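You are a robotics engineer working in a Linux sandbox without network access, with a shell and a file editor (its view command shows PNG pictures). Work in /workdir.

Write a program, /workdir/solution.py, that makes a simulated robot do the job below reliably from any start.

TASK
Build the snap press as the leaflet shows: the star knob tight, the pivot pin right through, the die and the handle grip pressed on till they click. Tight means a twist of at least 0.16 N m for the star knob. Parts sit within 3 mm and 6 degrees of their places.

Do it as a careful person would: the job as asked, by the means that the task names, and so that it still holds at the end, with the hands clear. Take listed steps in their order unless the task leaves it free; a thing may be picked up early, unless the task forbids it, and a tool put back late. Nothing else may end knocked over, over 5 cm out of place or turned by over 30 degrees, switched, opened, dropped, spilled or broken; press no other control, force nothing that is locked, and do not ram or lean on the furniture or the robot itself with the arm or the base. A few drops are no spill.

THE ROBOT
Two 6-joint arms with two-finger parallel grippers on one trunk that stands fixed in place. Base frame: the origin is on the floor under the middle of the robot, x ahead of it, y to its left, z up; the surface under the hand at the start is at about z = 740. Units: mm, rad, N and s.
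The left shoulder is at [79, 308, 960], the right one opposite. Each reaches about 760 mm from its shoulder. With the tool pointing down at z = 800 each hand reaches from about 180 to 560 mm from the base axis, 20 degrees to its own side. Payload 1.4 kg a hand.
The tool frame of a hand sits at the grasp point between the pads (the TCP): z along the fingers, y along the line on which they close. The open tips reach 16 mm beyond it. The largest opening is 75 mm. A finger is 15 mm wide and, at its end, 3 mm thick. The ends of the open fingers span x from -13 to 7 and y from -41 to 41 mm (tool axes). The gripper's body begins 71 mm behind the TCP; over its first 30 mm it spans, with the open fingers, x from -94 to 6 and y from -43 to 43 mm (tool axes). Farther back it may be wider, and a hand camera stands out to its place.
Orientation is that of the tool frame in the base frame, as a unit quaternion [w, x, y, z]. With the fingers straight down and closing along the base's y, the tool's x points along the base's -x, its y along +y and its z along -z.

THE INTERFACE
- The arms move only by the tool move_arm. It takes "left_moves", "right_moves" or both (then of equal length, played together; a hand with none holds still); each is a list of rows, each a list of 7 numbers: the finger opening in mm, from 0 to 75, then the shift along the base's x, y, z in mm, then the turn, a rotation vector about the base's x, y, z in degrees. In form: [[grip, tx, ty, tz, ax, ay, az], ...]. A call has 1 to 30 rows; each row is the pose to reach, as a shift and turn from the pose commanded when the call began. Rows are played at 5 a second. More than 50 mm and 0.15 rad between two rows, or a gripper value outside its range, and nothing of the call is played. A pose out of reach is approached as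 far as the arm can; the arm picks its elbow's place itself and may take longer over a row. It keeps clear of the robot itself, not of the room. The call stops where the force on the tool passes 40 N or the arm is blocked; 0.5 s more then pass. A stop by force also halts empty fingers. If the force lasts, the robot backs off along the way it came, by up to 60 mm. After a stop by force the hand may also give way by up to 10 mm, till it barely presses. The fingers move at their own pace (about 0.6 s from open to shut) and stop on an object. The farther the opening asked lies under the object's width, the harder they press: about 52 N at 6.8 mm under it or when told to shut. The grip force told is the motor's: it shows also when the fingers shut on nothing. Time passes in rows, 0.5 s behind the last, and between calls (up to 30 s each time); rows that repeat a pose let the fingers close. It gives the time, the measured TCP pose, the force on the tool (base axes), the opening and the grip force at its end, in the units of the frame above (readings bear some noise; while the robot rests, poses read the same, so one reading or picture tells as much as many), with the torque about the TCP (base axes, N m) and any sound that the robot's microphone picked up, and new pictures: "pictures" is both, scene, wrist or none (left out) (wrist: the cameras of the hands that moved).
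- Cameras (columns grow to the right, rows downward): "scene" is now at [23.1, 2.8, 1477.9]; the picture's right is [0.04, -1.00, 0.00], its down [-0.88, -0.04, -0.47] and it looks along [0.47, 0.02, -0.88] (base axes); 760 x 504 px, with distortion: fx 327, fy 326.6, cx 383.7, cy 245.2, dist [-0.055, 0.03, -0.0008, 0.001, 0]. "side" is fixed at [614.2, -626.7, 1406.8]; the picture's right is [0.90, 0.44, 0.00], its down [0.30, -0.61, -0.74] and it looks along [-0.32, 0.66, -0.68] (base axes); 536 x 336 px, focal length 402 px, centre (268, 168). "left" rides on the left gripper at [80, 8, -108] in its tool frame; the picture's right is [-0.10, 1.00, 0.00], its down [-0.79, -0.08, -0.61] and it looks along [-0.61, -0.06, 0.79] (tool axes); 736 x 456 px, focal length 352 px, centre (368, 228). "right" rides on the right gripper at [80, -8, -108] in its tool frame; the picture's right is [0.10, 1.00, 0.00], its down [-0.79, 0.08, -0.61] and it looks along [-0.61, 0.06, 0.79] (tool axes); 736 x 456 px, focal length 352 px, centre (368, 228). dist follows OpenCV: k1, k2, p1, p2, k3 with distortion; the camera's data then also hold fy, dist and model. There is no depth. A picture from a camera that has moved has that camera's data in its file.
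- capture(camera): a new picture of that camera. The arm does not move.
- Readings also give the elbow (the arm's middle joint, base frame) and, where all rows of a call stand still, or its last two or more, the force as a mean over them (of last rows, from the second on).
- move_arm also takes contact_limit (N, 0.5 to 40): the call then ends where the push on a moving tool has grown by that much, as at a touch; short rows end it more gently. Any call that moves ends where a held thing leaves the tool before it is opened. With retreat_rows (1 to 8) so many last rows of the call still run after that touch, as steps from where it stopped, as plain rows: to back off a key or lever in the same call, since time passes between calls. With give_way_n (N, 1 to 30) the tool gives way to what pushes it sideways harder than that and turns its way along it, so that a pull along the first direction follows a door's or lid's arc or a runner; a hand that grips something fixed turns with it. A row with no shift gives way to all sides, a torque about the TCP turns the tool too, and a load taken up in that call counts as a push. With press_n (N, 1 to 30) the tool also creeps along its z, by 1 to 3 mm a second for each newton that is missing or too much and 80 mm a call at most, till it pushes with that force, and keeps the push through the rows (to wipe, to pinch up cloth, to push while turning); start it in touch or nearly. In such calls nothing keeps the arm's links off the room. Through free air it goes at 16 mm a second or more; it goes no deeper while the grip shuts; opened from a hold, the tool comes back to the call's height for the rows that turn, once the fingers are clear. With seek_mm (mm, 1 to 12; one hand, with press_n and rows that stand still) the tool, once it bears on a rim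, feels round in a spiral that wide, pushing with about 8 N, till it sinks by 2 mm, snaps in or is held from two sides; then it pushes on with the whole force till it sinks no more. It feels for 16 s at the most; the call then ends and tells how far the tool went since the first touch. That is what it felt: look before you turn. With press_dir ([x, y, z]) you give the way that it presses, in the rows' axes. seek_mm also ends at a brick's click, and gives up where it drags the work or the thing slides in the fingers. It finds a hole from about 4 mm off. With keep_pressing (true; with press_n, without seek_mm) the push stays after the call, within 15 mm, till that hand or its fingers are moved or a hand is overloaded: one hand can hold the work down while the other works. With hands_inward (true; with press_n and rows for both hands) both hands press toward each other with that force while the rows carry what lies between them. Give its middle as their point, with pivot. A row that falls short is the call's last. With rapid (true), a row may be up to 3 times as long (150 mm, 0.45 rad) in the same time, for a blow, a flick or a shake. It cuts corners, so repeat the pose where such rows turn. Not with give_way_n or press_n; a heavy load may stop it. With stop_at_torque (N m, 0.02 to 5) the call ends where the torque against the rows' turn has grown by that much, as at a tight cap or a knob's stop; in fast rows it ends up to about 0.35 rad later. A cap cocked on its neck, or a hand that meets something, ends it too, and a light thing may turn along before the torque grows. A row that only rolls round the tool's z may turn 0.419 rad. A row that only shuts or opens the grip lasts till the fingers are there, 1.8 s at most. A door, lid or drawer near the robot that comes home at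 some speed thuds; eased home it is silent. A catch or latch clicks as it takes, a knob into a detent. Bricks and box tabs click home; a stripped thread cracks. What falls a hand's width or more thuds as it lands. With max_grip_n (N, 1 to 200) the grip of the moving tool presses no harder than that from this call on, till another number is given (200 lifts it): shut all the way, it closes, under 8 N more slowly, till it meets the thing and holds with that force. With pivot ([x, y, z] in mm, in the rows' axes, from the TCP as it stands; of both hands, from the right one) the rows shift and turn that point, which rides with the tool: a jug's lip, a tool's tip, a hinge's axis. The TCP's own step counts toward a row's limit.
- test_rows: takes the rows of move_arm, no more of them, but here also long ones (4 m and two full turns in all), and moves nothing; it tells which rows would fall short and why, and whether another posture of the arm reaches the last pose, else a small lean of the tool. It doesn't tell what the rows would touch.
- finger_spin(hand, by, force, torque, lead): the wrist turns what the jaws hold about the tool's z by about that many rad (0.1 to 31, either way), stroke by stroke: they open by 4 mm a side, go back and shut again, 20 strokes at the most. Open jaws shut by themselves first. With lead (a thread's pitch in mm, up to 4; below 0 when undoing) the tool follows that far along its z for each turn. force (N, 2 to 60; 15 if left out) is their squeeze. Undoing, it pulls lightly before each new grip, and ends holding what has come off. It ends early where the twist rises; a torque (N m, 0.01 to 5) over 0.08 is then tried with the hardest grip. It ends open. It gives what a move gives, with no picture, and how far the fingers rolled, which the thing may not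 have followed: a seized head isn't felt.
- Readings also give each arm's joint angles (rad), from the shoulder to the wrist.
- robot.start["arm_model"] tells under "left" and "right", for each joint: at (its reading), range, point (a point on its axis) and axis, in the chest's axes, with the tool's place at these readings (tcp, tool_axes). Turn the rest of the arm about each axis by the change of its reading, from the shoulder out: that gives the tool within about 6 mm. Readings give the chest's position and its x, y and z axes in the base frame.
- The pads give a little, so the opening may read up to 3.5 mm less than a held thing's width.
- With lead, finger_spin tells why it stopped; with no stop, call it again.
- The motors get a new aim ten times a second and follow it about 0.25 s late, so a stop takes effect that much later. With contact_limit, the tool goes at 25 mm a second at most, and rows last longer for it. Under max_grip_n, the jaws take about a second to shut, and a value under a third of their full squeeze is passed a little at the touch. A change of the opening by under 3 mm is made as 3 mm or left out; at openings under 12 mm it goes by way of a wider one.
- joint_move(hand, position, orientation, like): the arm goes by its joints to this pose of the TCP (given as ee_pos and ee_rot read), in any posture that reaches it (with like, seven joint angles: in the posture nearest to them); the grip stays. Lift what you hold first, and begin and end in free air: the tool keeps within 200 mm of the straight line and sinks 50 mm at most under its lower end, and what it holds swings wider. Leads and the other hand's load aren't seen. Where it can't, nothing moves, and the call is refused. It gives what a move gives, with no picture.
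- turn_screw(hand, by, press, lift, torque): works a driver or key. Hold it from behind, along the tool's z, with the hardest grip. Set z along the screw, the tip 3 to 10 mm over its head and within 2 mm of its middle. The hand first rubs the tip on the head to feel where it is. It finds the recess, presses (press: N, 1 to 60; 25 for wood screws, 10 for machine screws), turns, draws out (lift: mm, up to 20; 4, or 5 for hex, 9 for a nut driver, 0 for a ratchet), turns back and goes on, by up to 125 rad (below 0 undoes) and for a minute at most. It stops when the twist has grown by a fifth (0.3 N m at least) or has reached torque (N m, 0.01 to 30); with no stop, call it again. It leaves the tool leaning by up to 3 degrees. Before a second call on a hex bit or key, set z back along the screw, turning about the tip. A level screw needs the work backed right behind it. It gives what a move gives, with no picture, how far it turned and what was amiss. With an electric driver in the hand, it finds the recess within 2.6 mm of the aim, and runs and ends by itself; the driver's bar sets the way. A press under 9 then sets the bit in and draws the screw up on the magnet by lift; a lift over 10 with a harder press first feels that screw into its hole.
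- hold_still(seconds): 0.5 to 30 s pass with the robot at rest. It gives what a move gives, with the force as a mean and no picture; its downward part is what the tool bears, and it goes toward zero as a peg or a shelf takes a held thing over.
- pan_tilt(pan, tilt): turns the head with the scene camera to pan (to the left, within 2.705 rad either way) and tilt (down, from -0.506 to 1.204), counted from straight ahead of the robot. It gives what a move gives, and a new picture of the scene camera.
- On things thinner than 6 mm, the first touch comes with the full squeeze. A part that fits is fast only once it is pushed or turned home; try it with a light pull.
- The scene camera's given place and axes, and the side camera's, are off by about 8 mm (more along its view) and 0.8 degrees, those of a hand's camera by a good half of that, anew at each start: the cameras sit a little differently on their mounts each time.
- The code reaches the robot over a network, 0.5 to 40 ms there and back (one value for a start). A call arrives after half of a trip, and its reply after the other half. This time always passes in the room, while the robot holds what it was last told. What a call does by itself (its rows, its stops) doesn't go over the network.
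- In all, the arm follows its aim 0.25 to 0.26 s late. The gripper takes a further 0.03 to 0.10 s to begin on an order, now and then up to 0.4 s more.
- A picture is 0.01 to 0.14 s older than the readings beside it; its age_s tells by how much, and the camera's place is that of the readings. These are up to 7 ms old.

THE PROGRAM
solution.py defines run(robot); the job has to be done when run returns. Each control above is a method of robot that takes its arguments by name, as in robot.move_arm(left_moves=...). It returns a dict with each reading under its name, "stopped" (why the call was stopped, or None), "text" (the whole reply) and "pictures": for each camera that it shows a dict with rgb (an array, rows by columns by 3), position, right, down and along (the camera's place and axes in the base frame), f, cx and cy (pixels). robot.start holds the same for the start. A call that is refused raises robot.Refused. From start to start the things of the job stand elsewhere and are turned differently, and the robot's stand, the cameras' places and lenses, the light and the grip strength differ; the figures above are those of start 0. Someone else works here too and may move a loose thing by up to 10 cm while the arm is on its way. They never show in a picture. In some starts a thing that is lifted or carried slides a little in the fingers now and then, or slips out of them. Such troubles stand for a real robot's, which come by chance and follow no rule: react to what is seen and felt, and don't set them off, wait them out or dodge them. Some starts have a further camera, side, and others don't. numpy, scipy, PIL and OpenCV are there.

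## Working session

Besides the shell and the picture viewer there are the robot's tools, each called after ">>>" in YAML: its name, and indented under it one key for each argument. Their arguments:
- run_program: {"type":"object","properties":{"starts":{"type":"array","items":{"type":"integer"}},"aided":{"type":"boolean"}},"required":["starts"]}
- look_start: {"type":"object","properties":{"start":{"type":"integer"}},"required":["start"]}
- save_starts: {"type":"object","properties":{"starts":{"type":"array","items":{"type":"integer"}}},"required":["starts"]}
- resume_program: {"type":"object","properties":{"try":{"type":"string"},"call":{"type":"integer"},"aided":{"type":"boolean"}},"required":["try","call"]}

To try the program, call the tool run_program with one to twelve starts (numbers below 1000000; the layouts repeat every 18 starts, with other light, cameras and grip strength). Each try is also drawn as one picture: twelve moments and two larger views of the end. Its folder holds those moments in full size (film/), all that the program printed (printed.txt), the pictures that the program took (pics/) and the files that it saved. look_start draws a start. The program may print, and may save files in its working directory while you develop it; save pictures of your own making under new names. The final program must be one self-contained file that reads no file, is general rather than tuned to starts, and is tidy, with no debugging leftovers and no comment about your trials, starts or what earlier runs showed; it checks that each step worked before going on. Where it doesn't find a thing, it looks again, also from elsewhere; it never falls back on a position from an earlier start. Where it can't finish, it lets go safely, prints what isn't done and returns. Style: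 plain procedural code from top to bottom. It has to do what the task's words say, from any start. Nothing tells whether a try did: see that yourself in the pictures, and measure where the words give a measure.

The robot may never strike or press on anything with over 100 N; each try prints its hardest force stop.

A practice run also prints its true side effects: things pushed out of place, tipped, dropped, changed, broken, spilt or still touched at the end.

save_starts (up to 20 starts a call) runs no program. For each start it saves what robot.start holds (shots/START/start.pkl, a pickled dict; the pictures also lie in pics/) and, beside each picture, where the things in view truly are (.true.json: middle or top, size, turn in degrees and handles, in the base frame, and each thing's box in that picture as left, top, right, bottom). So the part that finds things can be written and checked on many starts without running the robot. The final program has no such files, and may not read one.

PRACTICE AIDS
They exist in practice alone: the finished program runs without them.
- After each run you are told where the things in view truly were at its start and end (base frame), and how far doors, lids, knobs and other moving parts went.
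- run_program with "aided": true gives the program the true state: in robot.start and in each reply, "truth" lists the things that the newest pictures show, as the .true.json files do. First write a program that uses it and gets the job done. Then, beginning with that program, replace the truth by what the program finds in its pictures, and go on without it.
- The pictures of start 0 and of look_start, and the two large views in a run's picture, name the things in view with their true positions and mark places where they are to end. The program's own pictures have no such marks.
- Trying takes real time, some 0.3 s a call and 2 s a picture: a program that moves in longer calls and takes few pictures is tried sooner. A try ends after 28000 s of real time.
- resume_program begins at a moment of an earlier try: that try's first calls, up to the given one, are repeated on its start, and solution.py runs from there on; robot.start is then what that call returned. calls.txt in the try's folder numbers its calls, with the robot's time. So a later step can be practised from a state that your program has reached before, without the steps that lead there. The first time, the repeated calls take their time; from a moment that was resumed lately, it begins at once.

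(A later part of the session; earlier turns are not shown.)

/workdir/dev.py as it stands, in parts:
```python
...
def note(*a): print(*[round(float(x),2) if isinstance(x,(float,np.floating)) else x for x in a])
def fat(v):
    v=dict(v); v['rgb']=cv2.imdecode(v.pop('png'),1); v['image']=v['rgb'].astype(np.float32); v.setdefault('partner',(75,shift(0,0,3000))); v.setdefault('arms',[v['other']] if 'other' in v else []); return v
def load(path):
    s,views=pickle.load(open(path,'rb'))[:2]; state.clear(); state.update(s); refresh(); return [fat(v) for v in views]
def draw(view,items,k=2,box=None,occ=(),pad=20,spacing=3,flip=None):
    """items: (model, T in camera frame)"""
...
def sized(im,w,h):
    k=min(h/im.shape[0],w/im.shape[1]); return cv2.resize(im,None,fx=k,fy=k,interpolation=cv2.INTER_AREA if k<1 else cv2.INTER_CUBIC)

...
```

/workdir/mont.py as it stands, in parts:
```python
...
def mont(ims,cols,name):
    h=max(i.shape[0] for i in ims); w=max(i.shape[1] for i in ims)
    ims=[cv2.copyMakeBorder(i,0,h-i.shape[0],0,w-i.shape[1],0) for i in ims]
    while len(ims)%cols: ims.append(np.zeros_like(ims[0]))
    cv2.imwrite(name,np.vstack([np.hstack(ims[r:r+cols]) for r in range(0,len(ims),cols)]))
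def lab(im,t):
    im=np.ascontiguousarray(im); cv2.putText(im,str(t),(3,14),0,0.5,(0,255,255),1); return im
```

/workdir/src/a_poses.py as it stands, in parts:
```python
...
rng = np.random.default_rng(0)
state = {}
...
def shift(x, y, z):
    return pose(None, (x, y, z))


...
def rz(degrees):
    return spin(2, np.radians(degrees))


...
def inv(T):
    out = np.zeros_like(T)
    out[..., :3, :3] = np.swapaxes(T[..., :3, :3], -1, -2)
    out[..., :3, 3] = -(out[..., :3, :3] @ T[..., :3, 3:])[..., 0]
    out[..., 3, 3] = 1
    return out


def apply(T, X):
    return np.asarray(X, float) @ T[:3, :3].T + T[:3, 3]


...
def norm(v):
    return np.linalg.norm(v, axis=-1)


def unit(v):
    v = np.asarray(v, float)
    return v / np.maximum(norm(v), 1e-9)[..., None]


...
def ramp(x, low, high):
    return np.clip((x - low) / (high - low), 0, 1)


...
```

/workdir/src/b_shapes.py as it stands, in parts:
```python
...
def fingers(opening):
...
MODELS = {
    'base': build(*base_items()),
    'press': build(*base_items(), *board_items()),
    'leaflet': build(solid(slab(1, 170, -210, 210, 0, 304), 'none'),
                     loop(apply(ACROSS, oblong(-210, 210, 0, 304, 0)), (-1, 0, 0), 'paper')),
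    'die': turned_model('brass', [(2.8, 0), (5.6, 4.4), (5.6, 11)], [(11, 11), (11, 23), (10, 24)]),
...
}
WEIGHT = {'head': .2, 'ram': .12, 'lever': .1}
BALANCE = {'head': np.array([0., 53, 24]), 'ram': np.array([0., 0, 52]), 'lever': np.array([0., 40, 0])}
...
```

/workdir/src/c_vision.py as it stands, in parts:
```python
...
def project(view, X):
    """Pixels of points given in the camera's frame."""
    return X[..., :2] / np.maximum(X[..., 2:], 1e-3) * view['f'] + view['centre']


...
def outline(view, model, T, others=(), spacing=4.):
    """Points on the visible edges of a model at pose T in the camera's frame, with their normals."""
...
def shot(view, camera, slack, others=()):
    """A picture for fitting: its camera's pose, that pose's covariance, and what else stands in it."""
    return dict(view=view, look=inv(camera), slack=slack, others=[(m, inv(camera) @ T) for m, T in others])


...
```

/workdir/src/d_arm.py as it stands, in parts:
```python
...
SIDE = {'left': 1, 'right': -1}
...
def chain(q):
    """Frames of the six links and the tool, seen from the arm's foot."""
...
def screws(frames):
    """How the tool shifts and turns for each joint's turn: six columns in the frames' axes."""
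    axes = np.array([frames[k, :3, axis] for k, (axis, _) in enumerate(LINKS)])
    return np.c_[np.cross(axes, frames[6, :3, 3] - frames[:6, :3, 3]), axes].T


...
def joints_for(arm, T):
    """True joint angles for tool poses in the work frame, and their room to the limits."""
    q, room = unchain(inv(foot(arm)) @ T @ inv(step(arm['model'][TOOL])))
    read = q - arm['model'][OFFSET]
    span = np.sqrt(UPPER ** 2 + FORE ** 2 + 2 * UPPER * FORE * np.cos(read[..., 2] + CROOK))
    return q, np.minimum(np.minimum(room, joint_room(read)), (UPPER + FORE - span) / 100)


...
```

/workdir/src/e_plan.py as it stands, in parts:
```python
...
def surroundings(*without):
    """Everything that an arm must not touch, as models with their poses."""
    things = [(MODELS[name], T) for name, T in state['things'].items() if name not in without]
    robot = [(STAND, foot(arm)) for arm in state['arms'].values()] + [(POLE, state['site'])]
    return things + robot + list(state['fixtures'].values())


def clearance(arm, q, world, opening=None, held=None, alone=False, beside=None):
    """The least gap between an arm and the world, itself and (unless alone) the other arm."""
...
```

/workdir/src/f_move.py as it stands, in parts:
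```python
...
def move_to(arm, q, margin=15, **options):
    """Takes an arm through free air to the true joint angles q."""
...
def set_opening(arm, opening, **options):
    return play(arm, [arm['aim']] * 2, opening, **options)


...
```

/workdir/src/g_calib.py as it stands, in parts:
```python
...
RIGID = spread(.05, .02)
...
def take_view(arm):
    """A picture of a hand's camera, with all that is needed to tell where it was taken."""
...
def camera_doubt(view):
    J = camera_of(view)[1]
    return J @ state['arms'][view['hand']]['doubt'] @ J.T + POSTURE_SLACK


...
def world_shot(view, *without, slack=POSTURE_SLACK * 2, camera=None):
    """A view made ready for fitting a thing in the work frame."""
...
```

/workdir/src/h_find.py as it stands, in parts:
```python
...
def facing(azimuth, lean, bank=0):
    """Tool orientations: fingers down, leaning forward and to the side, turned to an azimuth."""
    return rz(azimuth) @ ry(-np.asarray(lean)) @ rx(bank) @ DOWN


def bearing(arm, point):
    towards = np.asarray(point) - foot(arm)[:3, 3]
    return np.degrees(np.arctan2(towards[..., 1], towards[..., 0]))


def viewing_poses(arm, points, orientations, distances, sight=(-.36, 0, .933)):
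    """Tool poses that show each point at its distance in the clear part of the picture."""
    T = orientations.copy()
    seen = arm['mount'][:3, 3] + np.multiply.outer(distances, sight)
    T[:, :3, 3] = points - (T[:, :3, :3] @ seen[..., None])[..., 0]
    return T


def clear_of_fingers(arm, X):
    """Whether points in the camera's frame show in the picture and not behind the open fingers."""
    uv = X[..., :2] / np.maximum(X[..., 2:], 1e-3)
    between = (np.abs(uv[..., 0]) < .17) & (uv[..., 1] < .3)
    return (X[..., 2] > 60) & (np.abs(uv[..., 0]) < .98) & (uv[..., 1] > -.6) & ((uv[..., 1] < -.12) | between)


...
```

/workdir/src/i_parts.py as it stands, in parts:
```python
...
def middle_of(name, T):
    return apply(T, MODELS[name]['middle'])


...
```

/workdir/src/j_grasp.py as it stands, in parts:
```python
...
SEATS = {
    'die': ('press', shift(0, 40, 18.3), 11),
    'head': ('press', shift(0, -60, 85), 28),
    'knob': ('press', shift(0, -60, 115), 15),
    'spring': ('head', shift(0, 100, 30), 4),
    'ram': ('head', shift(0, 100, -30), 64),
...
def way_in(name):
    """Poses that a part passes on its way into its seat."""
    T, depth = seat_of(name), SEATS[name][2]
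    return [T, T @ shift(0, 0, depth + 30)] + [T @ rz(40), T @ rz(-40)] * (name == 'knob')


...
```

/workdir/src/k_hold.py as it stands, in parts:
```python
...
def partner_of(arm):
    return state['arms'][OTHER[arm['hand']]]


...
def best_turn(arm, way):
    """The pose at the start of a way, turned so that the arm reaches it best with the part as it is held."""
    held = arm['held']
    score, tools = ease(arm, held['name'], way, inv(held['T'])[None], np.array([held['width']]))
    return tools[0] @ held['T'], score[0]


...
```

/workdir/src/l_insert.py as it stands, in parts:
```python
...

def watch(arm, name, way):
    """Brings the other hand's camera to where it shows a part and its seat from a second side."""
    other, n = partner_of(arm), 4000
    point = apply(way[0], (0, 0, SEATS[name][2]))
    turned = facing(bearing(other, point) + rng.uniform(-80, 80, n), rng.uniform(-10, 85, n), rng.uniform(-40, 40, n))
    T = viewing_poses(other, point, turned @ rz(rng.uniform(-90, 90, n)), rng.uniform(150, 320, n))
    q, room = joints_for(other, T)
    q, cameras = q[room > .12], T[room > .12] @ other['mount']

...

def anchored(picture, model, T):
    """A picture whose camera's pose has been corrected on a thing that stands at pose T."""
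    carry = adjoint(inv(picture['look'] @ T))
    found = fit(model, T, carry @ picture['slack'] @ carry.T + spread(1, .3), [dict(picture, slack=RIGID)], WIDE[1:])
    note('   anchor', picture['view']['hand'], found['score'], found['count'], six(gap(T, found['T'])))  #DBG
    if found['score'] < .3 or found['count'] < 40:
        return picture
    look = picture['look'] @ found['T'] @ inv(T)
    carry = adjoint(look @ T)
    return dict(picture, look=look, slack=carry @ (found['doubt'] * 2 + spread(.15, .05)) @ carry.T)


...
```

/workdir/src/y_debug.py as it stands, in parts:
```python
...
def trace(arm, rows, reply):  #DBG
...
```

```bash
cd /workdir && cat > n.sh <<'EOF'
#!/bin/bash
# n.sh RUN [extra grep -v patterns]: the notes of a run, without the survey's
d=$(ls -d runs/${1}* | head -1); shift
grep -v -e '\] sight' -e '  try' -e cradle -e misfit -e '\] mount' -e '\] press' -e '\] leaflet' "$@" $d/notes.txt | sed 's/  */ /g; s/\[ /[/g; s/ \]/]/g' | cut -c1-200
EOF
chmod +x n.sh; ./n.sh 016 -e anchor | head -120
```

```text
[30 16] head 0.69 [87.77 -143.19 43.69]
[30 16] grip 0.87 [-49.85 219.86 17.42]
[30 17] lever 0.9 [-54.75 -237.23 19.87]
[30 17] pin 0.81 [-134.86 -279.91 17.57]
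[30 19] die 0.69 [-122.6 314.4 11.95]
[30 25] ram 0.61 [34.32 298.3 44.8]
[30 28] spring 0.68 [-181.49 1.56 9.78]
[30 32] knob 0.68 [-104.02 -222.87 11.54]
[30 34] plan die left direct score 0.5 start 1.0 goal 0.62 sure 0.82 w 22.0 lean 15.46 best [1. 0.81] [0.98 0.89]
[32 34] last look die k002 0.56 37 [0.35 0.19 -0.37]
[36 34] at grasp [0. -0.1 -0.2 -0.2 -0.1 0.1] [0.3 -0. 0.3]
[38 34] hold die k003 w 20.6 score 0.59 36 [-2.9 -0.3 1.5 0.3 8.6 0.8] F [-0.8 -0.9 -1.4]
[38 34] insert die 0.54
[39 34] hold die k004 w 20.4 score 0.74 34 [2.6 0.2 -2. -0.5 -5.6 -0.1] F [-1.4 1.6 -0.5]
[44 35] measure die k005 0.49 [34, 0] [0.55] by [1.1 0. -2. 0.2 -0.7 0.1] seat [0.9 -0.8 28.3 -0.2 -0.6 -0.]
[46 35] measure die k006 0.47 [33, 0] [0.52] by [0. 0. -0.3 0.2 -0.3 -0.] seat [0.1 -1.2 30.3 -0.2 -0.4 -0.]
[48 35] measure die k007 0.5 [36, 0] [0.56] by [-0.3 -0.3 0.2 0.7 -0.3 0.2] seat [-0.7 -0.6 16.2 0.9 -0.3 -0.]
[48 35] feed [-0.7 -0.6 16.2 0.9 -0.3 -0.] lag 1.37 f 0.0 F [0.14 -0.14 -0.4] w 20.4
[49 35] feed [-0.1 -0.5 12.7 0.1 -0. -0.] lag -0.13 f 0.0 F [-0.38 -2.19 -0.1] w 20.4
[50 35] feed [0.4 -0.2 12.1 0.1 0. -0.1] lag 1.22 f 0.0 F [-0.38 -2.33 -0.8] w 20.4
[51 35] feed [-0.3 0.6 11.2 0.3 -0. -0.] lag 2.34 f 0.0 F [0.51 1.62 -0.2] w 20.4
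[52 35] feed [0.1 0.9 9.6 0.4 -0. -0.1] lag 2.77 f 0.0 F [-0. -0.28 -0.2] w 20.4
[53 35] feed [-0.2 -0.5 7. -0.2 0.3 -0.1] lag 2.2 f 0.0 F [-0.82 -3.88 1.3] w 20.4
[54 35] feed [-0.4 -0. 6.9 -0.1 0.4 -0.1] lag 7.1 f 0.44 F [-0.86 -0.7 1.5] w 20.4
[55 35] feed [0.2 0.2 6.7 -0.1 0.4 -0.1] lag 11.85 f 2.34 F [1.66 2.46 4.8] w 20.4
[56 35] feed [0.1 -0.3 6. -0.2 0.4 -0.1] lag 16.19 f 4.08 F [0. 0. 6.] w 20.4
[57 35] feed [1.1 -0.1 5.7 -0.2 0.3 0.1] lag 20.82 f 5.93 F [0.26 3.6 7.5] w 20.4
[58 35] feed [0.6 -0.3 5.3 -0.2 0.4 0.3] lag 25.45 f 7.78 F [0.45 1.83 10.] w 20.4
[59 35] feed [1.5 0.1 4.8 -0. 0.4 0.2] lag 29.91 f 9.57 F [0.33 4.1 11.5] w 20.4
[60 35] feed [1.2 -0.3 4.3 -0. 0.4 0.3] lag 34.45 f 11.38 F [0.87 2.11 13.4] w 20.4
[61 35] feed [1.4 -0.5 3.8 -0.1 0.3 0.4] lag 38.94 f 13.18 F [0.72 0.84 15.1] w 20.4
[62 35] feed [1.1 -0.4 3.5 -0.1 0.3 0.4] lag 43.61 f 15.04 F [0.95 2.75 17.4] w 20.4
[63 35] feed [1.8 -0.7 3. -0.1 0.2 0.5] lag 48.19 f 16.87 F [0.21 -0.36 18.5] w 20.4
[64 35] feed [1.6 -0.6 2.6 0.2 0.2 0.4] lag 52.73 f 18.69 F [0.01 0.99 20.5] w 20.4
[65 35] feed [2.7 -1.1 1.8 -0. 0.2 0.4] lag 56.97 f 20.39 F [0.13 -1.13 23.1] w 20.4
[66 35] feed [2.7 -2.5 0.3 -0.2 0.1 0.4] lag 60.49 f 21.8 F [0.42 -0.57 24.7] w 20.4
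[67 35] feed [3.7 -2.5 -0.2 -0.1 0.1 0.4] lag 64.93 f 23.57 F [0.18 -2.34 25.2] w 20.4
[68 35] feed [2.7 -2.9 -0.5 -0.3 -0. 0.6] lag 69.64 f 25.45 F [0.3 -4.32 27.] w 20.4
[69 35] feed [2.8 -4.2 -3.9 -0.6 -0. 0.6] lag 71.28 f 26.11 F [0.75 -2.63 28.8] w 20.4
[70 35] feed [3.4 -4.6 -5.5 -0.7 -0. 0.6] lag 74.63 f 27.45 F [0.97 -1.99 29.4] w 20.4
[71 35] feed [4.4 -4.5 -6.3 -0.7 -0.1 0.5] lag 78.86 f 29.14 F [-0.2 -4.52 31.2] w 20.4
[72 35] eased [-0.9 0.6 6.2 0.1 1.4 0.1] [0.78 -6.09 2.2]
[72 35] measure die k008 0.47 [33, 0] [0.53] by [1.1 0.3 0.4 0.1 0.1 -0.] seat [0.2 0.8 6.6 0.1 1.6 -0.]
[74 35] measure die k009 0.61 [37, 0] [0.67] by [1.6 3.1 -5.5 -0.8 -2.9 0.1] seat [0.4 -0.7 2.3 -1.7 -1.4 0.]
[74 36] plan head right direct score 0.98 start 1.0 goal 1.0 sure 0.98 w 38.0 lean 49.35 best [0.75 1.] [1. 1.]
[77 36] last look head k010 0.33 199 [-0.14 1.55 -0.61]
[83 36] at grasp [0.5 0.5 0.3 0. 0.1 0.1] [-1.7 -1. 0.6]
[85 37] hold head k011 w 37.8 score 0.33 197 [-1.3 -0.1 -1.6 0.3 -0.2 -0.1] F [1.7 -0.9 -5.3]
[85 37] insert head 1.0
[86 38] hold head k012 w 37.8 score 0.46 205 [0.1 0. 0. -0.1 0.4 -0.] F [5.5 1.7 -2.7]
[88 39] watch [-191.67 -11.47 -39.26] own [5.48 -96.88 63.35] 1
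[92 39] measure head k013 0.59 [214, 179] [0.46 0.76] by [-0.1 0.7 -1.4 0.1 0. 0.] seat [-0.6 0.8 46.1 0.1 0.2 -0.]
[97 40] measure head k014 0.58 [217, 179] [0.48 0.72] by [-0.3 0.2 1.3 -0. 0. 0.] seat [0. 1.2 51.9 0.1 -0.4 0.1]
[99 40] measure head k015 0.52 [209, 161] [0.47 0.59] by [0.8 -0.2 -0.1 0.1 -0.1 -0.1] seat [1. 0. 33.5 0.2 -0.2 0.1]
[99 40] feed [1. 0. 33.5 0.2 -0.2 0.1] lag -15.8 f 0.0 F [3.7 1.3 -4.] w 37.8
[100 40] feed [0.2 -0.4 30.4 -0. 0.1 -0.] lag -16.9 f 0.0 F [-1.3 0.1 -3.9] w 37.8
[101 40] feed [0.3 -0.3 29.8 -0. 0. -0.] lag -15.44 f 0.0 F [-0.3 -0.2 -4.1] w 37.8
[102 40] feed [0.3 -0.7 27.9 0. 0.1 0.] lag -15.39 f 0.0 F [-6. -0.7 -3.9] w 37.8
[103 40] feed [0.6 -0.2 27.4 0. -0. -0.] lag -13.82 f 0.0 F [2.6 0.7 -3.] w 37.8
[104 40] feed [0.1 0.1 25.1 0.1 -0. 0.] lag -14.19 f 0.0 F [-1.1 -0.9 -2.6] w 37.8
[105 40] feed [0.9 -0. 24.1 0.2 -0.2 -0.] lag -13.17 f 0.0 F [-0.1 0.8 -2.8] w 37.8
[106 40] feed [0.8 0. 17.3 0.2 -0.1 -0.] lag -14.92 f 0.0 F [0. 0. -3.6] w 37.8
[107 40] feed [0.8 -0. 13.3 0.2 -0.1 0.] lag -13.96 f 0.0 F [0.9 1.1 -1.8] w 37.8
[108 40] feed [0.4 0.1 8. 0.2 -0.1 -0.] lag -14.24 f 0.0 F [0.1 0.6 -3.9] w 37.8
[109 40] feed [0.6 0.1 4. 0.3 -0.2 -0.] lag -13.28 f 0.0 F [2.3 1.4 -3.6] w 37.8
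[110 40] feed [0.4 0.3 -0.1 0.4 -0.3 -0.1] lag -12.33 f 0.0 F [-0.3 0. -2.] w 37.8
[111 40] feed [0.6 0.4 -0.3 0.4 -0.3 -0.2] lag -7.58 f 0.0 F [0.7 0.6 0.6] w 37.8
[112 40] feed [0.5 1.3 -1.6 0.6 -0.2 -0.5] lag -3.83 f 0.0 F [1.6 -1.3 4.3] w 37.8
[113 40] feed [0.6 2.3 -2.1 1.2 -0.2 -0.3] lag 0.62 f 0.0 F [0.2 -1.4 3.9] w 37.8
[114 40] feed [0. 3.3 -3.2 1.6 -0.1 -0.2] lag 4.58 f 0.0 F [-3.4 -3.1 5.5] w 37.8
[115 40] feed [-0.3 3.9 -4. 2.1 -0. -0.1] lag 8.8 f 1.12 F [-1.3 -3.1 7.4] w 37.8
[116 40] feed [-0.5 4.4 -4.6 2.5 -0.1 -0.1] lag 13.12 f 2.85 F [-3.9 -3.7 6.8] w 37.8
[117 40] feed [-0.6 4.5 -5.4 2.6 -0. -0.1] lag 17.39 f 4.56 F [-4.4 -3.4 9.5] w 37.8
[118 40] feed [-0.9 4.7 -6.6 2.8 0.1 -0.] lag 21.13 f 6.05 F [-7.3 -6. 9.2] w 37.8
[119 40] feed [-0.9 4.7 -6.7 3. 0.1 -0.1] lag 26.03 f 8.01 F [-2.2 -3.6 12.9] w 37.8
[120 40] eased [0.4 4.7 -4.2 3. -0.1 0.] [-2.1 -2.4 3.1]
[120 40] measure head k016 0.49 [175, 169] [0.39 0.61] by [0.3 -4.3 5. -4.1 -0.9 -0.1] seat [0.7 0.2 0.6 -1.1 -0.9 -0.]
[122 40] measure head k017 0.37 [160, 200] [0.13 0.56] by [-2.5 -6.5 5.1 -5.2 -0. 1.7] seat [3.5 0. 1.5 -1.8 -1.7 1.8]
[122 41] plan knob right direct score 0.97 start 1.0 goal 1.0 sure 0.97 w 31.0 lean 21.02 best [1. 1.] [0.44 1.]
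[125 43] last look knob k018 0.73 97 [0.01 -0.82 0.52]
[128 43] at grasp [-0. -0.7 -0.1 -0. -0. 0.1] [-0. -1.4 2.3]
[130 43] hold knob k019 w 32.8 score 0.68 119 [-0.4 -0.2 -0.5 -0.1 0.2 0.1] F [-0.2 0.3 -2.4]
[130 43] insert knob 0.99
[131 43] hold knob k020 w 32.8 score 0.6 117 [0.5 -0.1 -0.7 -0.2 -0.5 -0.8] F [-3.6 -1.5 -0.7]
[137 43] measure knob k021 0.6 [119, 0] [0.62] by [0.1 -0.6 -1.1 0.2 0.6 -0.4] seat [-0.5 -0.1 33.9 0.1 0.6 0.]
[143 44] measure knob k022 0.61 [116, 0] [0.63] by [-0.2 0.4 0.2 0. 0.5 0.] seat [-0.3 0.2 21.4 -0.2 0.2 0.]
[143 44] feed [-0.3 0.2 21.4 -0.2 0.2 0.] lag 1.33 f 0.0 F [-1.71 -0.68 -0.3] w 32.8
[144 44] feed [-0.1 1.1 20. 0.1 0.2 0.1] lag 1.87 f 0.0 F [-0.09 0.8 0.7] w 32.8
[145 44] feed [-0.7 0.6 16.8 0. 0.3 0.] lag 0.73 f 0.0 F [0.1 0.1 -0.3] w 32.8
[146 44] feed [0.1 0.9 16. 0.1 0.1 0.] lag 1.96 f 0.0 F [1.01 1.39 2.3] w 32.8
[147 44] feed [-0.2 0.9 15.6 0.1 0.1 -0.1] lag 3.52 f 0.0 F [0.31 0.5 2.6] w 32.8
[148 44] feed [0.3 0.6 15.7 0.1 0.1 -0.] lag 5.57 f 0.0 F [0.91 0.99 3.3] w 32.8
[149 44] feed [0.4 0.4 15.5 0.1 -0.1 0.1] lag 7.45 f 0.58 F [-0.19 0.7 2.6] w 32.8
[150 44] feed [0.5 0.8 15.4 0.3 -0.5 0.3] lag 12.29 f 2.52 F [4.52 2.15 5.8] w 32.8
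[151 44] feed [-0.2 1. 14.4 0.3 -0.5 0.4] lag 16.31 f 4.12 F [-5.63 -3.24 3.8] w 32.8
[152 44] eased [0.5 0.4 16. 0.4 -0.7 0.4] [-1.71 -0.68 0.6]
[154 44] measure knob k023 0.6 [113, 0] [0.62] by [-0.3 0.5 -0.2 -0.1 -0.1 -0.3] seat [-0.4 0.4 19.3 -0.4 0.2 0.]
[154 44] feed [-0.4 0.4 19.3 -0.4 0.2 0.] lag -0.26 f 0.0 F [-0.81 -0.89 -0.9] w 32.8
[155 44] feed [0.4 0.8 17.9 -0.4 0.3 -0.] lag 0.31 f 0.0 F [-0.6 -0.39 0.2] w 32.8
[156 44] feed [0.8 0.7 15.4 -0.2 -0.1 0.1] lag -0.13 f 0.0 F [0.71 1.19 3.4] w 32.8
[157 44] feed [1. 0.9 15.8 0. -0.3 0.1] lag 2.19 f 0.0 F [1.93 2.48 3.3] w 32.8
[158 44] feed [0.6 1. 15.6 0.2 -0.4 0.1] lag 4.04 f 0.0 F [-0.99 0.51 1.7] w 32.8
[159 44] feed [0.7 0.9 15.6 0.3 -0.4 0.2] lag 6.0 f 0.0 F [1.22 1.69 3.9] w 32.8
[160 44] feed [0.3 1.2 15. 0.4 -0.4 0.] lag 10.4 f 1.76 F [-1.9 -0.38 3.9] w 32.8
[161 44] feed [0.1 1.2 14.4 0.5 -0.4 0.2] lag 14.85 f 3.54 F [-0.49 0.91 4.9] w 32.8
[162 44] feed [0.1 1.6 14.2 0.6 -0.3 0.2] lag 19.59 f 5.44 F [0.81 1.19 9.1] w 32.8
[163 44] eased [-1.2 -0.1 15.9 0.4 -0. -0.] [-4.04 -3.35 -2.7]
[168 44] measure knob k024 0.59 [114, 0] [0.61] by [0.9 -1. -0. 0. 0.3 0.1] seat [1.4 -1.3 19. -0.1 0.1 0.]
[168 44] feed [1.4 -1.3 19. -0.1 0.1 0.] lag -5.58 f 0.0 F [1.92 1.07 0.5] w 32.8
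[169 44] feed [0.6 -2.3 18.4 -0.1 0.1 -0.1] lag -4.16 f 0.0 F [6.45 3.21 0.2] w 32.8
[170 44] feed [0.7 -1.1 17.1 0. 0. -0.] lag -3.41 f 0.0 F [4.72 1.53 0.6] w 32.8
[171 44] feed [0.3 -0.9 15.8 0.1 -0. -0.1] lag -2.74 f 0.0 F [1.52 1.38 1.5] w 32.8
[172 44] feed [0.4 -1.1 15.7 -0. -0.1 -0.1] lag -0.88 f 0.0 F [1.31 0.88 1.7] w 32.8
[173 44] feed [0.6 -0.9 15.5 -0. -0.1 -0.1] lag 0.96 f 0.0 F [2.41 0.47 4.3] w 32.8
[174 44] feed [1.1 -1.6 15.5 -0.1 -0.2 -0.2] lag 2.94 f 0.0 F [-2.41 -0.87 2.] w 32.8
[175 44] feed [0.5 -0.6 15.3 -0. -0.5 -0.1] lag 4.79 f 0.0 F [1.92 1.37 4.7] w 32.8
[176 44] feed [0.4 -0.4 15.2 0. -0.4 -0.1] lag 6.64 f 0.26 F [-0.6 0.21 3.5] w 32.8
[177 44] feed [0.6 -0.5 15.3 0. -0.9 -0.1] lag 11.74 f 2.3 F [2.92 1.56 7.3] w 32.8
[178 44] feed [0.4 -1.1 14.3 -0.1 -0.8 -0.1] lag 15.77 f 3.91 F [-5.16 -4.23 5.4] w 32.8
[179 44] feed [0.2 0.3 14. -0.1 -0.7 0.] lag 20.51 f 5.81 F [-4.67 -4.94 5.9] w 32.8
```

```bash
cd /workdir && cat > vk.py <<'EOF'
"""vk.py RUN k008,k009 [name] : draws kept views with the part's outline"""
from dev import *
import sys
d=sorted(glob.glob('runs/'+sys.argv[1]+'*'))[0]; ims=[]
plain='-p' in sys.argv; full='-f' in sys.argv
for k in sys.argv[2].split(','):
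    f=glob.glob(f'{d}/k{int(k):03d}_*.pkl')[0]; data=pickle.load(open(f,'rb')); state.clear(); state.update(data[0])
    views=[fat(v) for v in data[1]]; name=sys.argv[3]
    T=data[3] if len(data)>3 else state['things'][name]
    for v in views:
        p=world_shot(v,name)
        if len(data)>3:
            import dev; dev.note=lambda *a:None
            p0=anchored(world_shot(v,'press',slack=camera_doubt(v)*2),MODELS['base'],np.eye(4)); p=world_shot(v,name,camera=inv(p0['look']))
        c=project(v,apply(p['look'],middle_of(name,T))); r=max(60,1.6*norm(MODELS[name]['V']-MODELS[name]['middle']).max()*v['f']/norm(apply(p['look'],middle_of(name,T))))
        box=None if full else (max(c[0]-r,0),max(c[1]-r,0),max(c[0]+r,60),max(c[1]+r,60))
        im=draw(v,[] if plain else [(MODELS[name],p['look']@T)],k=1 if full else 4,box=box,occ=p['others'])
        if im.size: ims.append(lab(im if full else sized(im,420,420),f'{k} {v["hand"]}'))
cv2.imwrite('v/a.png',mont(ims,2 if full else 4))
EOF
cat mont.py; python3 vk.py 016 2,3,4,5,7,8,9 die
```

```text
import pickle,cv2,numpy as np,sys
def mont(ims,cols,name):
    h=max(i.shape[0] for i in ims); w=max(i.shape[1] for i in ims)
    ims=[cv2.copyMakeBorder(i,0,h-i.shape[0],0,w-i.shape[1],0) for i in ims]
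    while len(ims)%cols: ims.append(np.zeros_like(ims[0]))
    cv2.imwrite(name,np.vstack([np.hstack(ims[r:r+cols]) for r in range(0,len(ims),cols)]))
def lab(im,t):
    im=np.ascontiguousarray(im); cv2.putText(im,str(t),(3,14),0,0.5,(0,255,255),1); return imTraceback (most recent call last):
  File "/workdir/vk.py", line 19, in <module>
    cv2.imwrite('v/a.png',mont(ims,2 if full else 4))
                          ~~~~^^^^^^^^^^^^^^^^^^^^^^
TypeError: mont() missing 1 required positional argument: 'name'
```

View /workdir/v/a.png

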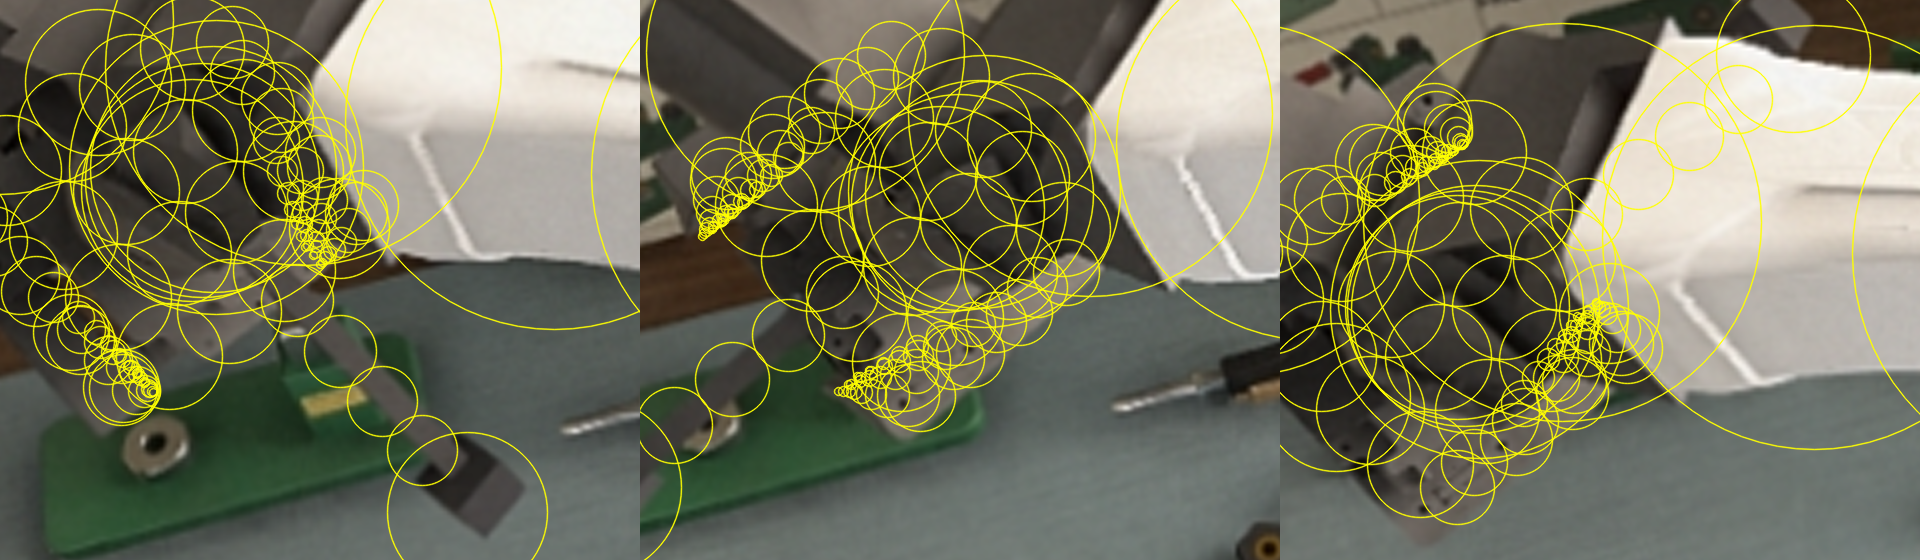

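```bash
cd /workdir && sed -i "s|cv2.imwrite('v/a.png',mont(ims,2 if full else 4))|mont(ims,2 if full else 4,'v/a.png')|; s|    for v in views:|    for v in views:\n        if '-1' in sys.argv and v is not views[0]: continue|" vk.py && python3 vk.py 016 2,3,4,5,7,8,9 die -1
```

```text
(no output)
```

View /workdir/v/a.png

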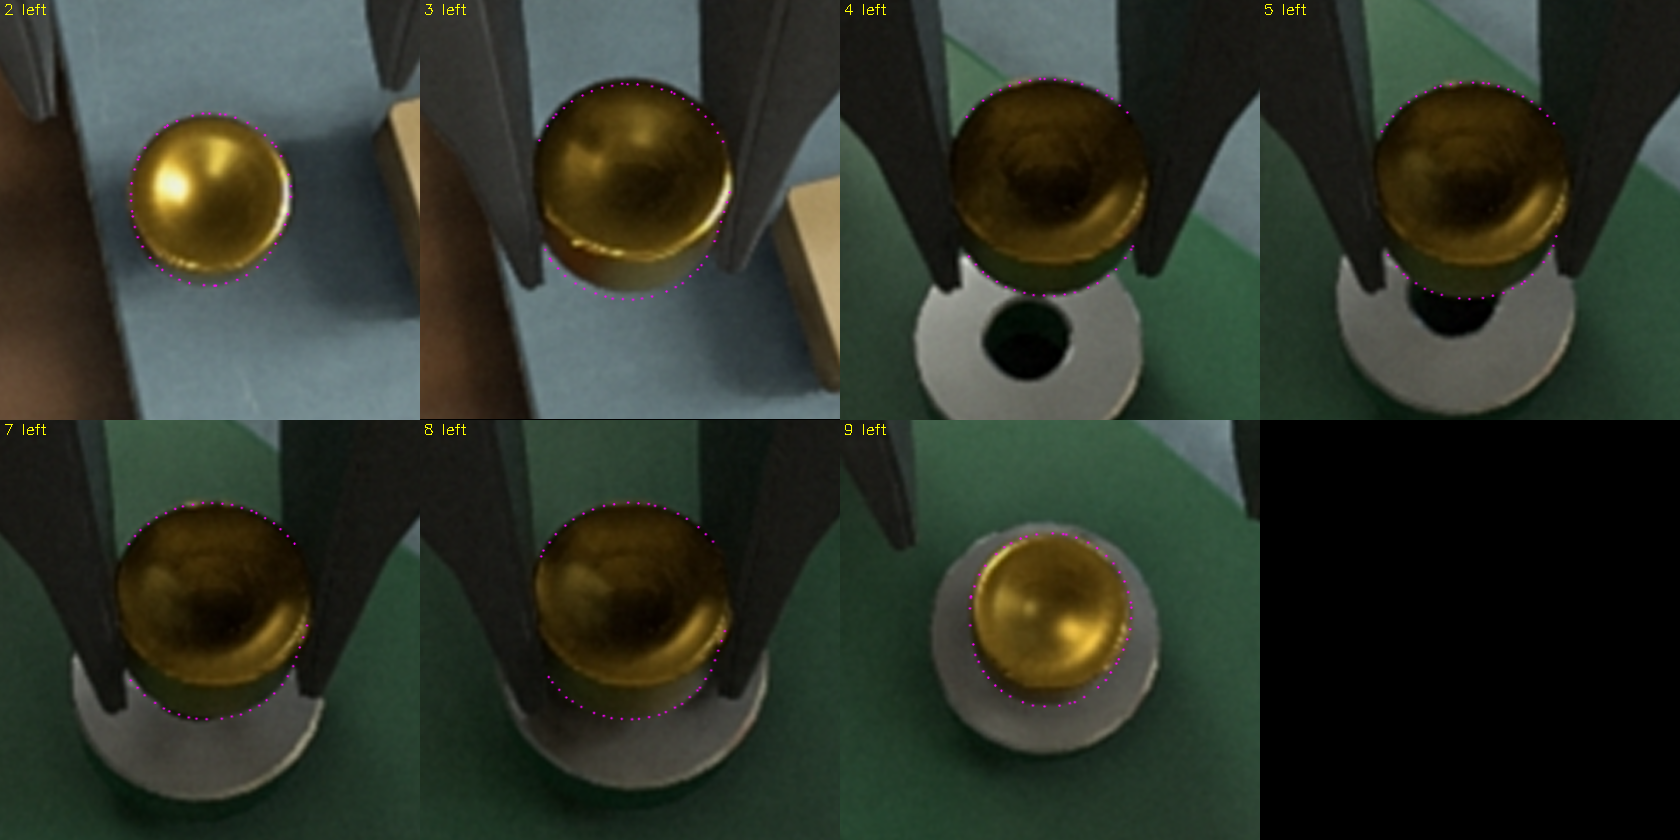

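```bash
cd /workdir && cat > t18.py <<'EOF'
from dev import *
import sys,dev
np.set_printoptions(precision=2,suppress=True,linewidth=200)
f=glob.glob(f'runs/{sys.argv[1]}*/k{int(sys.argv[2]):03d}_*.pkl')[0]; data=pickle.load(open(f,'rb')); state.update(data[0])
arm=[a for a in state['arms'].values() if a['held']][0]; name=arm['held']['name']
seat,score=best_turn(arm,way_in(name)); way=[seat,seat@shift(0,0,SEATS[name][2]+30)]
other, n = partner_of(arm), 4000
point = apply(way[0], (0, 0, SEATS[name][2]))
turned = facing(bearing(other, point) + rng.uniform(-80, 80, n), rng.uniform(-10, 85, n), rng.uniform(-40, 40, n))
T = viewing_poses(other, point, turned @ rz(rng.uniform(-90, 90, n)), rng.uniform(150, 320, n))
q, room = joints_for(other, T); print((room>.12).sum())
q, cameras = q[room > .12], T[room > .12] @ other['mount']
a=clearance(other,q,surroundings(),75,alone=True); b=clearance(other,q,[],75)
d=norm(cameras[:,:3,3]-point)
for lo in range(150,320,30):
    k=(d>lo)&(d<lo+30); print(lo,k.sum(),(a[k]>22).sum(),(b[k]>22).sum(),((a>22)&(b>22))[k].sum(), np.percentile(a[k],[50,90]),np.percentile(b[k],[50,90]))
EOF
python3 t18.py 016 4; python3 t18.py 016 12;python3 t18.py 016 20
```

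```text
2001
150 369 18 0 0 [-1.77 16.44] [-42.96 -17.4 ]
180 352 45 2 0 [ 5.41 24.  ] [-41.03 -14.29]
210 365 174 14 0 [20.78 40.  ] [-36.5    5.12]
240 356 180 23 0 [23.42 40.  ] [-32.2   12.05]
270 357 193 61 5 [25.17 40.  ] [-21.41  35.04]
300 202 135 54 15 [38.18 40.  ] [-8.16 40.  ]
1853
150 323 2 0 0 [-7.82  5.52] [-29.86  -8.13]
180 334 53 19 10 [ 5.52 25.92] [-19.67  15.73]
210 340 144 98 47 [16.38 40.  ] [ 2.42 40.  ]
240 331 179 140 77 [25.8 40. ] [13.15 40.  ]
270 342 283 214 172 [40. 40.] [38.65 40.  ]
300 183 153 134 108 [40. 40.] [40. 40.]
1817
150 312 6 1 0 [ 0.63 14.32] [-33.11  -1.32]
180 328 94 29 1 [13.6  32.85] [-33.84  20.53]
210 335 220 58 12 [30.12 40.  ] [-22.84  37.22]
240 325 287 76 55 [40. 40.] [-13.35  40.  ]
270 341 303 149 132 [40. 40.] [11.34 40.  ]
300 176 147 91 74 [40. 40.] [25.06 40.  ]
```

```bash
cd /workdir && python3 - <<'EOF'
p='src/h_find.py'; s=open(p).read()
old=s[s.index("def viewing_poses("):s.index("def clear_of_fingers")]
new='''def viewing_poses(arm, points, orientations, distances, aside=0.):
    """Tool poses that show each point at its distance in the clear upper part of the picture."""
    T = orientations.copy()
    sight = unit(np.c_[np.broadcast_to(aside, len(T)), np.full(len(T), -.3), np.ones(len(T))])
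    seen = apply(arm['mount'], sight * np.reshape(distances, (-1, 1)))
    T[:, :3, 3] = points - (T[:, :3, :3] @ seen[..., None])[..., 0]
    return T


'''
s=s.replace(old,new); open(p,'w').write(s)
p='src/l_insert.py'; s=open(p).read()
old=s[s.index("def watch("):s.index("def anchored(")]
new='''def viewpoints(arm, point, near, far, n=5000):
    """Joint angles and camera poses, at random, from which a hand's camera shows a point."""
    turned = facing(bearing(arm, point) + rng.uniform(-90, 90, n), rng.uniform(-10, 90, n), rng.uniform(-40, 40, n))
    T = viewing_poses(arm, point, turned @ rz(rng.uniform(-90, 90, n)), rng.uniform(near, far, n), rng.uniform(-.7, .7, n))
    q, room = joints_for(arm, T)
    q, T = q[room > .12], T[room > .12]
    free = clearance(arm, q, surroundings(), 12) > 16
    return q[free], T[free] @ arm['mount']


def watch(arm, name, way):
    """Brings the other hand's camera to where it shows a held part and its seat from a second side."""
    other, grasp, hover = partner_of(arm), inv(arm['held']['T']), way[0] @ shift(0, 0, SEATS[name][2] + 4)
    q, cameras = viewpoints(other, hover[:3, 3], 140, 340)
    for beside in joints_for(arm, np.array([P @ grasp @ shift(0, 0, -back) for P in way for back in (0, 45)]))[0]:
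        free = clearance(other, q, [], 12, beside=beside) > 12
        q, cameras = q[free], cameras[free]

    def across(eye):
        sight = apply(inv(hover), eye)
        return (np.eye(3) - unit(sight)[..., None] * unit(sight)[..., None, :]) / norm(sight)[..., None, None] ** 2
    blur = np.linalg.inv(across(cameras[:, :3, 3]) + across(apply(hover @ grasp, arm['mount'][:3, 3])) + 1e-8 * np.eye(3))
    sharp = 1 / (blur[:, 0, 0] + blur[:, 1, 1] + .5 * blur[:, 2, 2])
    others, view = [(MODELS[thing], T) for thing, T in state['things'].items() if thing != name], take_view(other)

    def shown(k, thing, P):
        hands = [(fingers(round(arm['width'])), hover @ grasp), (fingers(12), cameras[k] @ inv(other['mount']))]
        picture = shot(view, cameras[k], RIGID, [item for item in others if item[1] is not P] + hands)
        return len(outline(view, MODELS[thing], picture['look'] @ P, picture['others'])['X'])

    def worth(k):
        receiver = 'head' if SEATS[name][0] != 'press' else 'press'
        anchor = shown(k, receiver.replace('press', 'base'), state['things'][receiver])
        return shown(k, name, hover) * norm(cameras[k, :3, 3] - hover[:3, 3]) * sharp[k] ** .5 * ramp(anchor, -20, 120)
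    set_opening(other, 12)
    for k in sorted(np.argsort(-sharp)[:60], key=worth)[:-5:-1]:
        try:
            move_to(other, q[k])
            note('watch', cameras[k, :3, 3] - hover[:3, 3], 'own', apply(arm['T'], arm['mount'][:3, 3]) - hover[:3, 3], len(q))  #DBG
            return
        except Setback as setback:
            print(setback)


'''
s=s.replace(old,new); open(p,'w').write(s)

p='src/b_shapes.py'; s=open(p).read()
s=s.replace("WEIGHT = {'head': .2,","WEIGHT = {'head': .42,"); open(p,'w').write(s)
EOF
cat > t19.py <<'EOF'
from dev import *
import sys
np.set_printoptions(precision=2,suppress=True,linewidth=200)
def traces(d):
    f=open(d+'/trace.pkl','rb'); out=[]
    while True:
        try: out.append(pickle.load(f))
        except EOFError: return out
if __name__=='__main__':
  for r in sys.argv[1:]:
    L=traces(glob.glob(f'runs/{r}*')[0])
    for hand in SIDE:
        D=[];Tq=[]
        for c,h,aim,read,F,M,w,g,t in L:
            if h!=hand: continue
            D.append(aim-read); Tq.append(-screws(chain(read)).T@np.r_[np.array(F)/1000,M])
        D=np.array(D);Tq=np.array(Tq)
        print(hand,len(D),'K',(D*Tq).sum(0)/(D*D).sum(0),'sd d',D.std(0)*1000,'resid',(Tq-D*(D*Tq).sum(0)/(D*D).sum(0)).std(0))
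EOF
python3 t19.py 016; grep -c . runs/016*/calls.txt; sed -n 75,110p runs/016*/calls.txt | tr '\n' ';'; cat runs/016*/printed.txt | head
```

```text
left 63 K [20.02 79.52 86.86  3.27 10.78  7.9 ] sd d [ 2.72 54.61 24.43 12.92 65.35  6.37] resid [0.35 0.61 0.87 0.51 0.13 0.11]
right 129 K [35.47 70.33 58.2   0.28 10.41  5.41] sd d [ 3.15 17.35 11.76 19.48 15.88  5.19] resid [0.41 0.9  0.93 0.66 0.15 0.1 ]
261
75 152.0 s move_arm;76 152.0 s capture;77 152.0 s capture;78 152.8 s move_arm;79 153.5 s move_arm;80 153.5 s capture;81 153.6 s capture;82 154.6 s move_arm;83 155.3 s move_arm;84 155.3 s capture;85 155.3 s capture;86 156.1 s move_arm;87 156.8 s move_arm;88 157.6 s move_arm;89 158.3 s move_arm;90 159.0 s move_arm;91 159.7 s move_arm;92 160.4 s move_arm;93 161.2 s move_arm;94 161.9 s move_arm;95 162.6 s move_arm;96 163.3 s move_arm;97 164.1 s move_arm;98 164.8 s move_arm;99 165.5 s move_arm;100 166.2 s move_arm;101 166.9 s move_arm;102 167.7 s move_arm;103 168.4 s move_arm;104 169.1 s move_arm;105 169.8 s move_arm;106 170.5 s move_arm;107 171.3 s move_arm;108 172.0 s move_arm;109 175.3 s move_arm;110 175.3 s capture;Traceback (most recent call last):
  File "<frozen runpy>", line 203, in _run_module_as_main
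  File "<frozen runpy>", line 88, in _run_code
  File "solution.py", line 1952, in run
    insert(arm, name, most)
    ~~~~~~^^^^^^^^^^^^^^^^^
  File "solution.py", line 1889, in insert
    raise Setback('the %s does not go in' % name)
```

```bash
cd /workdir && python3 - <<'EOF'
from t19 import *
L=traces(glob.glob('runs/016*')[0])
for c,h,aim,read,F,M,w,g,t in L:
    if c in list(range(54,73,2))+list(range(108,121,2)):
        print(c,h,(aim-read)*1000,-screws(chain(read)).T@np.r_[np.array(F)/1000,M],read,w,g)
EOF
```

```text
54 left [ -1.52  12.96   5.   -12.26   3.41   4.7 ] [-0.46  0.59  0.16 -0.16 -0.22  0.  ] [-0.73  1.05 -0.55 -0.5   0.24 -1.64] 20.4 56.1
56 left [ -0.79  31.43  19.5  -20.41 -23.21   2.49] [ 0.04  2.88  1.5   0.04 -0.39  0.02] [-0.73  1.06 -0.55 -0.5   0.24 -1.64] 20.4 56.2
58 left [ -0.6   51.13  34.48 -24.73 -52.64  -4.94] [ 0.39  5.14  3.07  0.52 -0.63  0.03] [-0.73  1.06 -0.55 -0.5   0.24 -1.63] 20.4 56.2
60 left [  0.43  75.78  37.89 -20.1  -83.3   -7.05] [ 0.69  6.79  3.97  0.58 -0.86  0.1 ] [-0.73  1.06 -0.54 -0.51  0.24 -1.63] 20.4 55.8
62 left [  -0.75   95.91   51.67  -24.87 -111.97   -9.49] [ 0.76  8.82  5.17  0.76 -1.12  0.08] [-0.73  1.06 -0.54 -0.51  0.24 -1.63] 20.4 56.0
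64 left [  -0.53  124.93   49.07  -14.8  -140.45   -9.77] [ 0.07 10.06  5.49  0.45 -1.56 -0.06] [-0.73  1.05 -0.53 -0.52  0.24 -1.63] 20.4 55.7
66 left [   0.69  146.25   54.18  -17.56 -167.47  -10.99] [ 0.19 11.76  6.01  0.08 -1.84 -0.05] [-0.73  1.05 -0.52 -0.52  0.24 -1.63] 20.4 56.3
68 left [  -2.2   163.03   72.17  -30.16 -190.82  -13.35] [-0.29 12.31  5.53 -0.69 -2.14 -0.28] [-0.73  1.06 -0.53 -0.51  0.24 -1.63] 20.4 56.1
70 left [   0.25  176.21   74.16  -38.59 -210.91  -16.29] [ 0.31 13.74  6.69 -0.23 -2.08 -0.16] [-0.73  1.07 -0.52 -0.52  0.24 -1.62] 20.4 56.1
72 left [  2.68  20.28  12.   -24.29 -14.82  -4.1 ] [-0.28  0.12 -1.18 -1.3  -0.07 -0.29] [-0.73  1.06 -0.54 -0.51  0.26 -1.63] 20.4 56.0
108 right [ -1.44 -20.98  -1.59 -42.34  30.96  -2.08] [-0.25 -1.89 -1.16 -0.26  0.25 -0.02] [ 0.44  0.7  -0.12 -1.07  0.75  0.97] 37.8 55.8
110 right [ -1.68 -14.21  -6.83 -36.8   30.52  -0.32] [-0.1  -1.13 -0.84 -0.35  0.24  0.05] [ 0.44  0.7  -0.1  -1.11  0.75  0.97] 37.8 56.2
112 right [ -2.6   -2.16   6.89 -54.84  28.46  11.25] [ 1.08  2.01  1.45  0.36  0.28 -0.03] [ 0.44  0.7  -0.09 -1.13  0.75  0.96] 37.8 55.9
114 right [  1.19  13.    11.79 -66.24  11.45  13.97] [ 0.54  2.37  0.54 -0.33  0.07  0.07] [ 0.44  0.7  -0.08 -1.15  0.77  0.95] 37.8 56.3
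116 right [  5.44  33.59  13.11 -50.91 -13.32  17.84] [ 0.51  2.82  0.63 -0.46 -0.15  0.11] [ 0.44  0.7  -0.07 -1.17  0.78  0.95] 37.8 55.9
118 right [  7.13  52.75  22.47 -27.02 -36.7   17.83] [ 0.48  3.6   0.19 -1.03 -0.52  0.28] [ 0.43  0.71 -0.06 -1.18  0.79  0.95] 37.8 55.8
120 right [  8.45  12.8   -1.23 -44.08 -14.44  15.94] [ 0.5   1.17  0.05 -0.38  0.01  0.14] [ 0.43  0.71 -0.07 -1.17  0.79  0.95] 37.8 55.8
```

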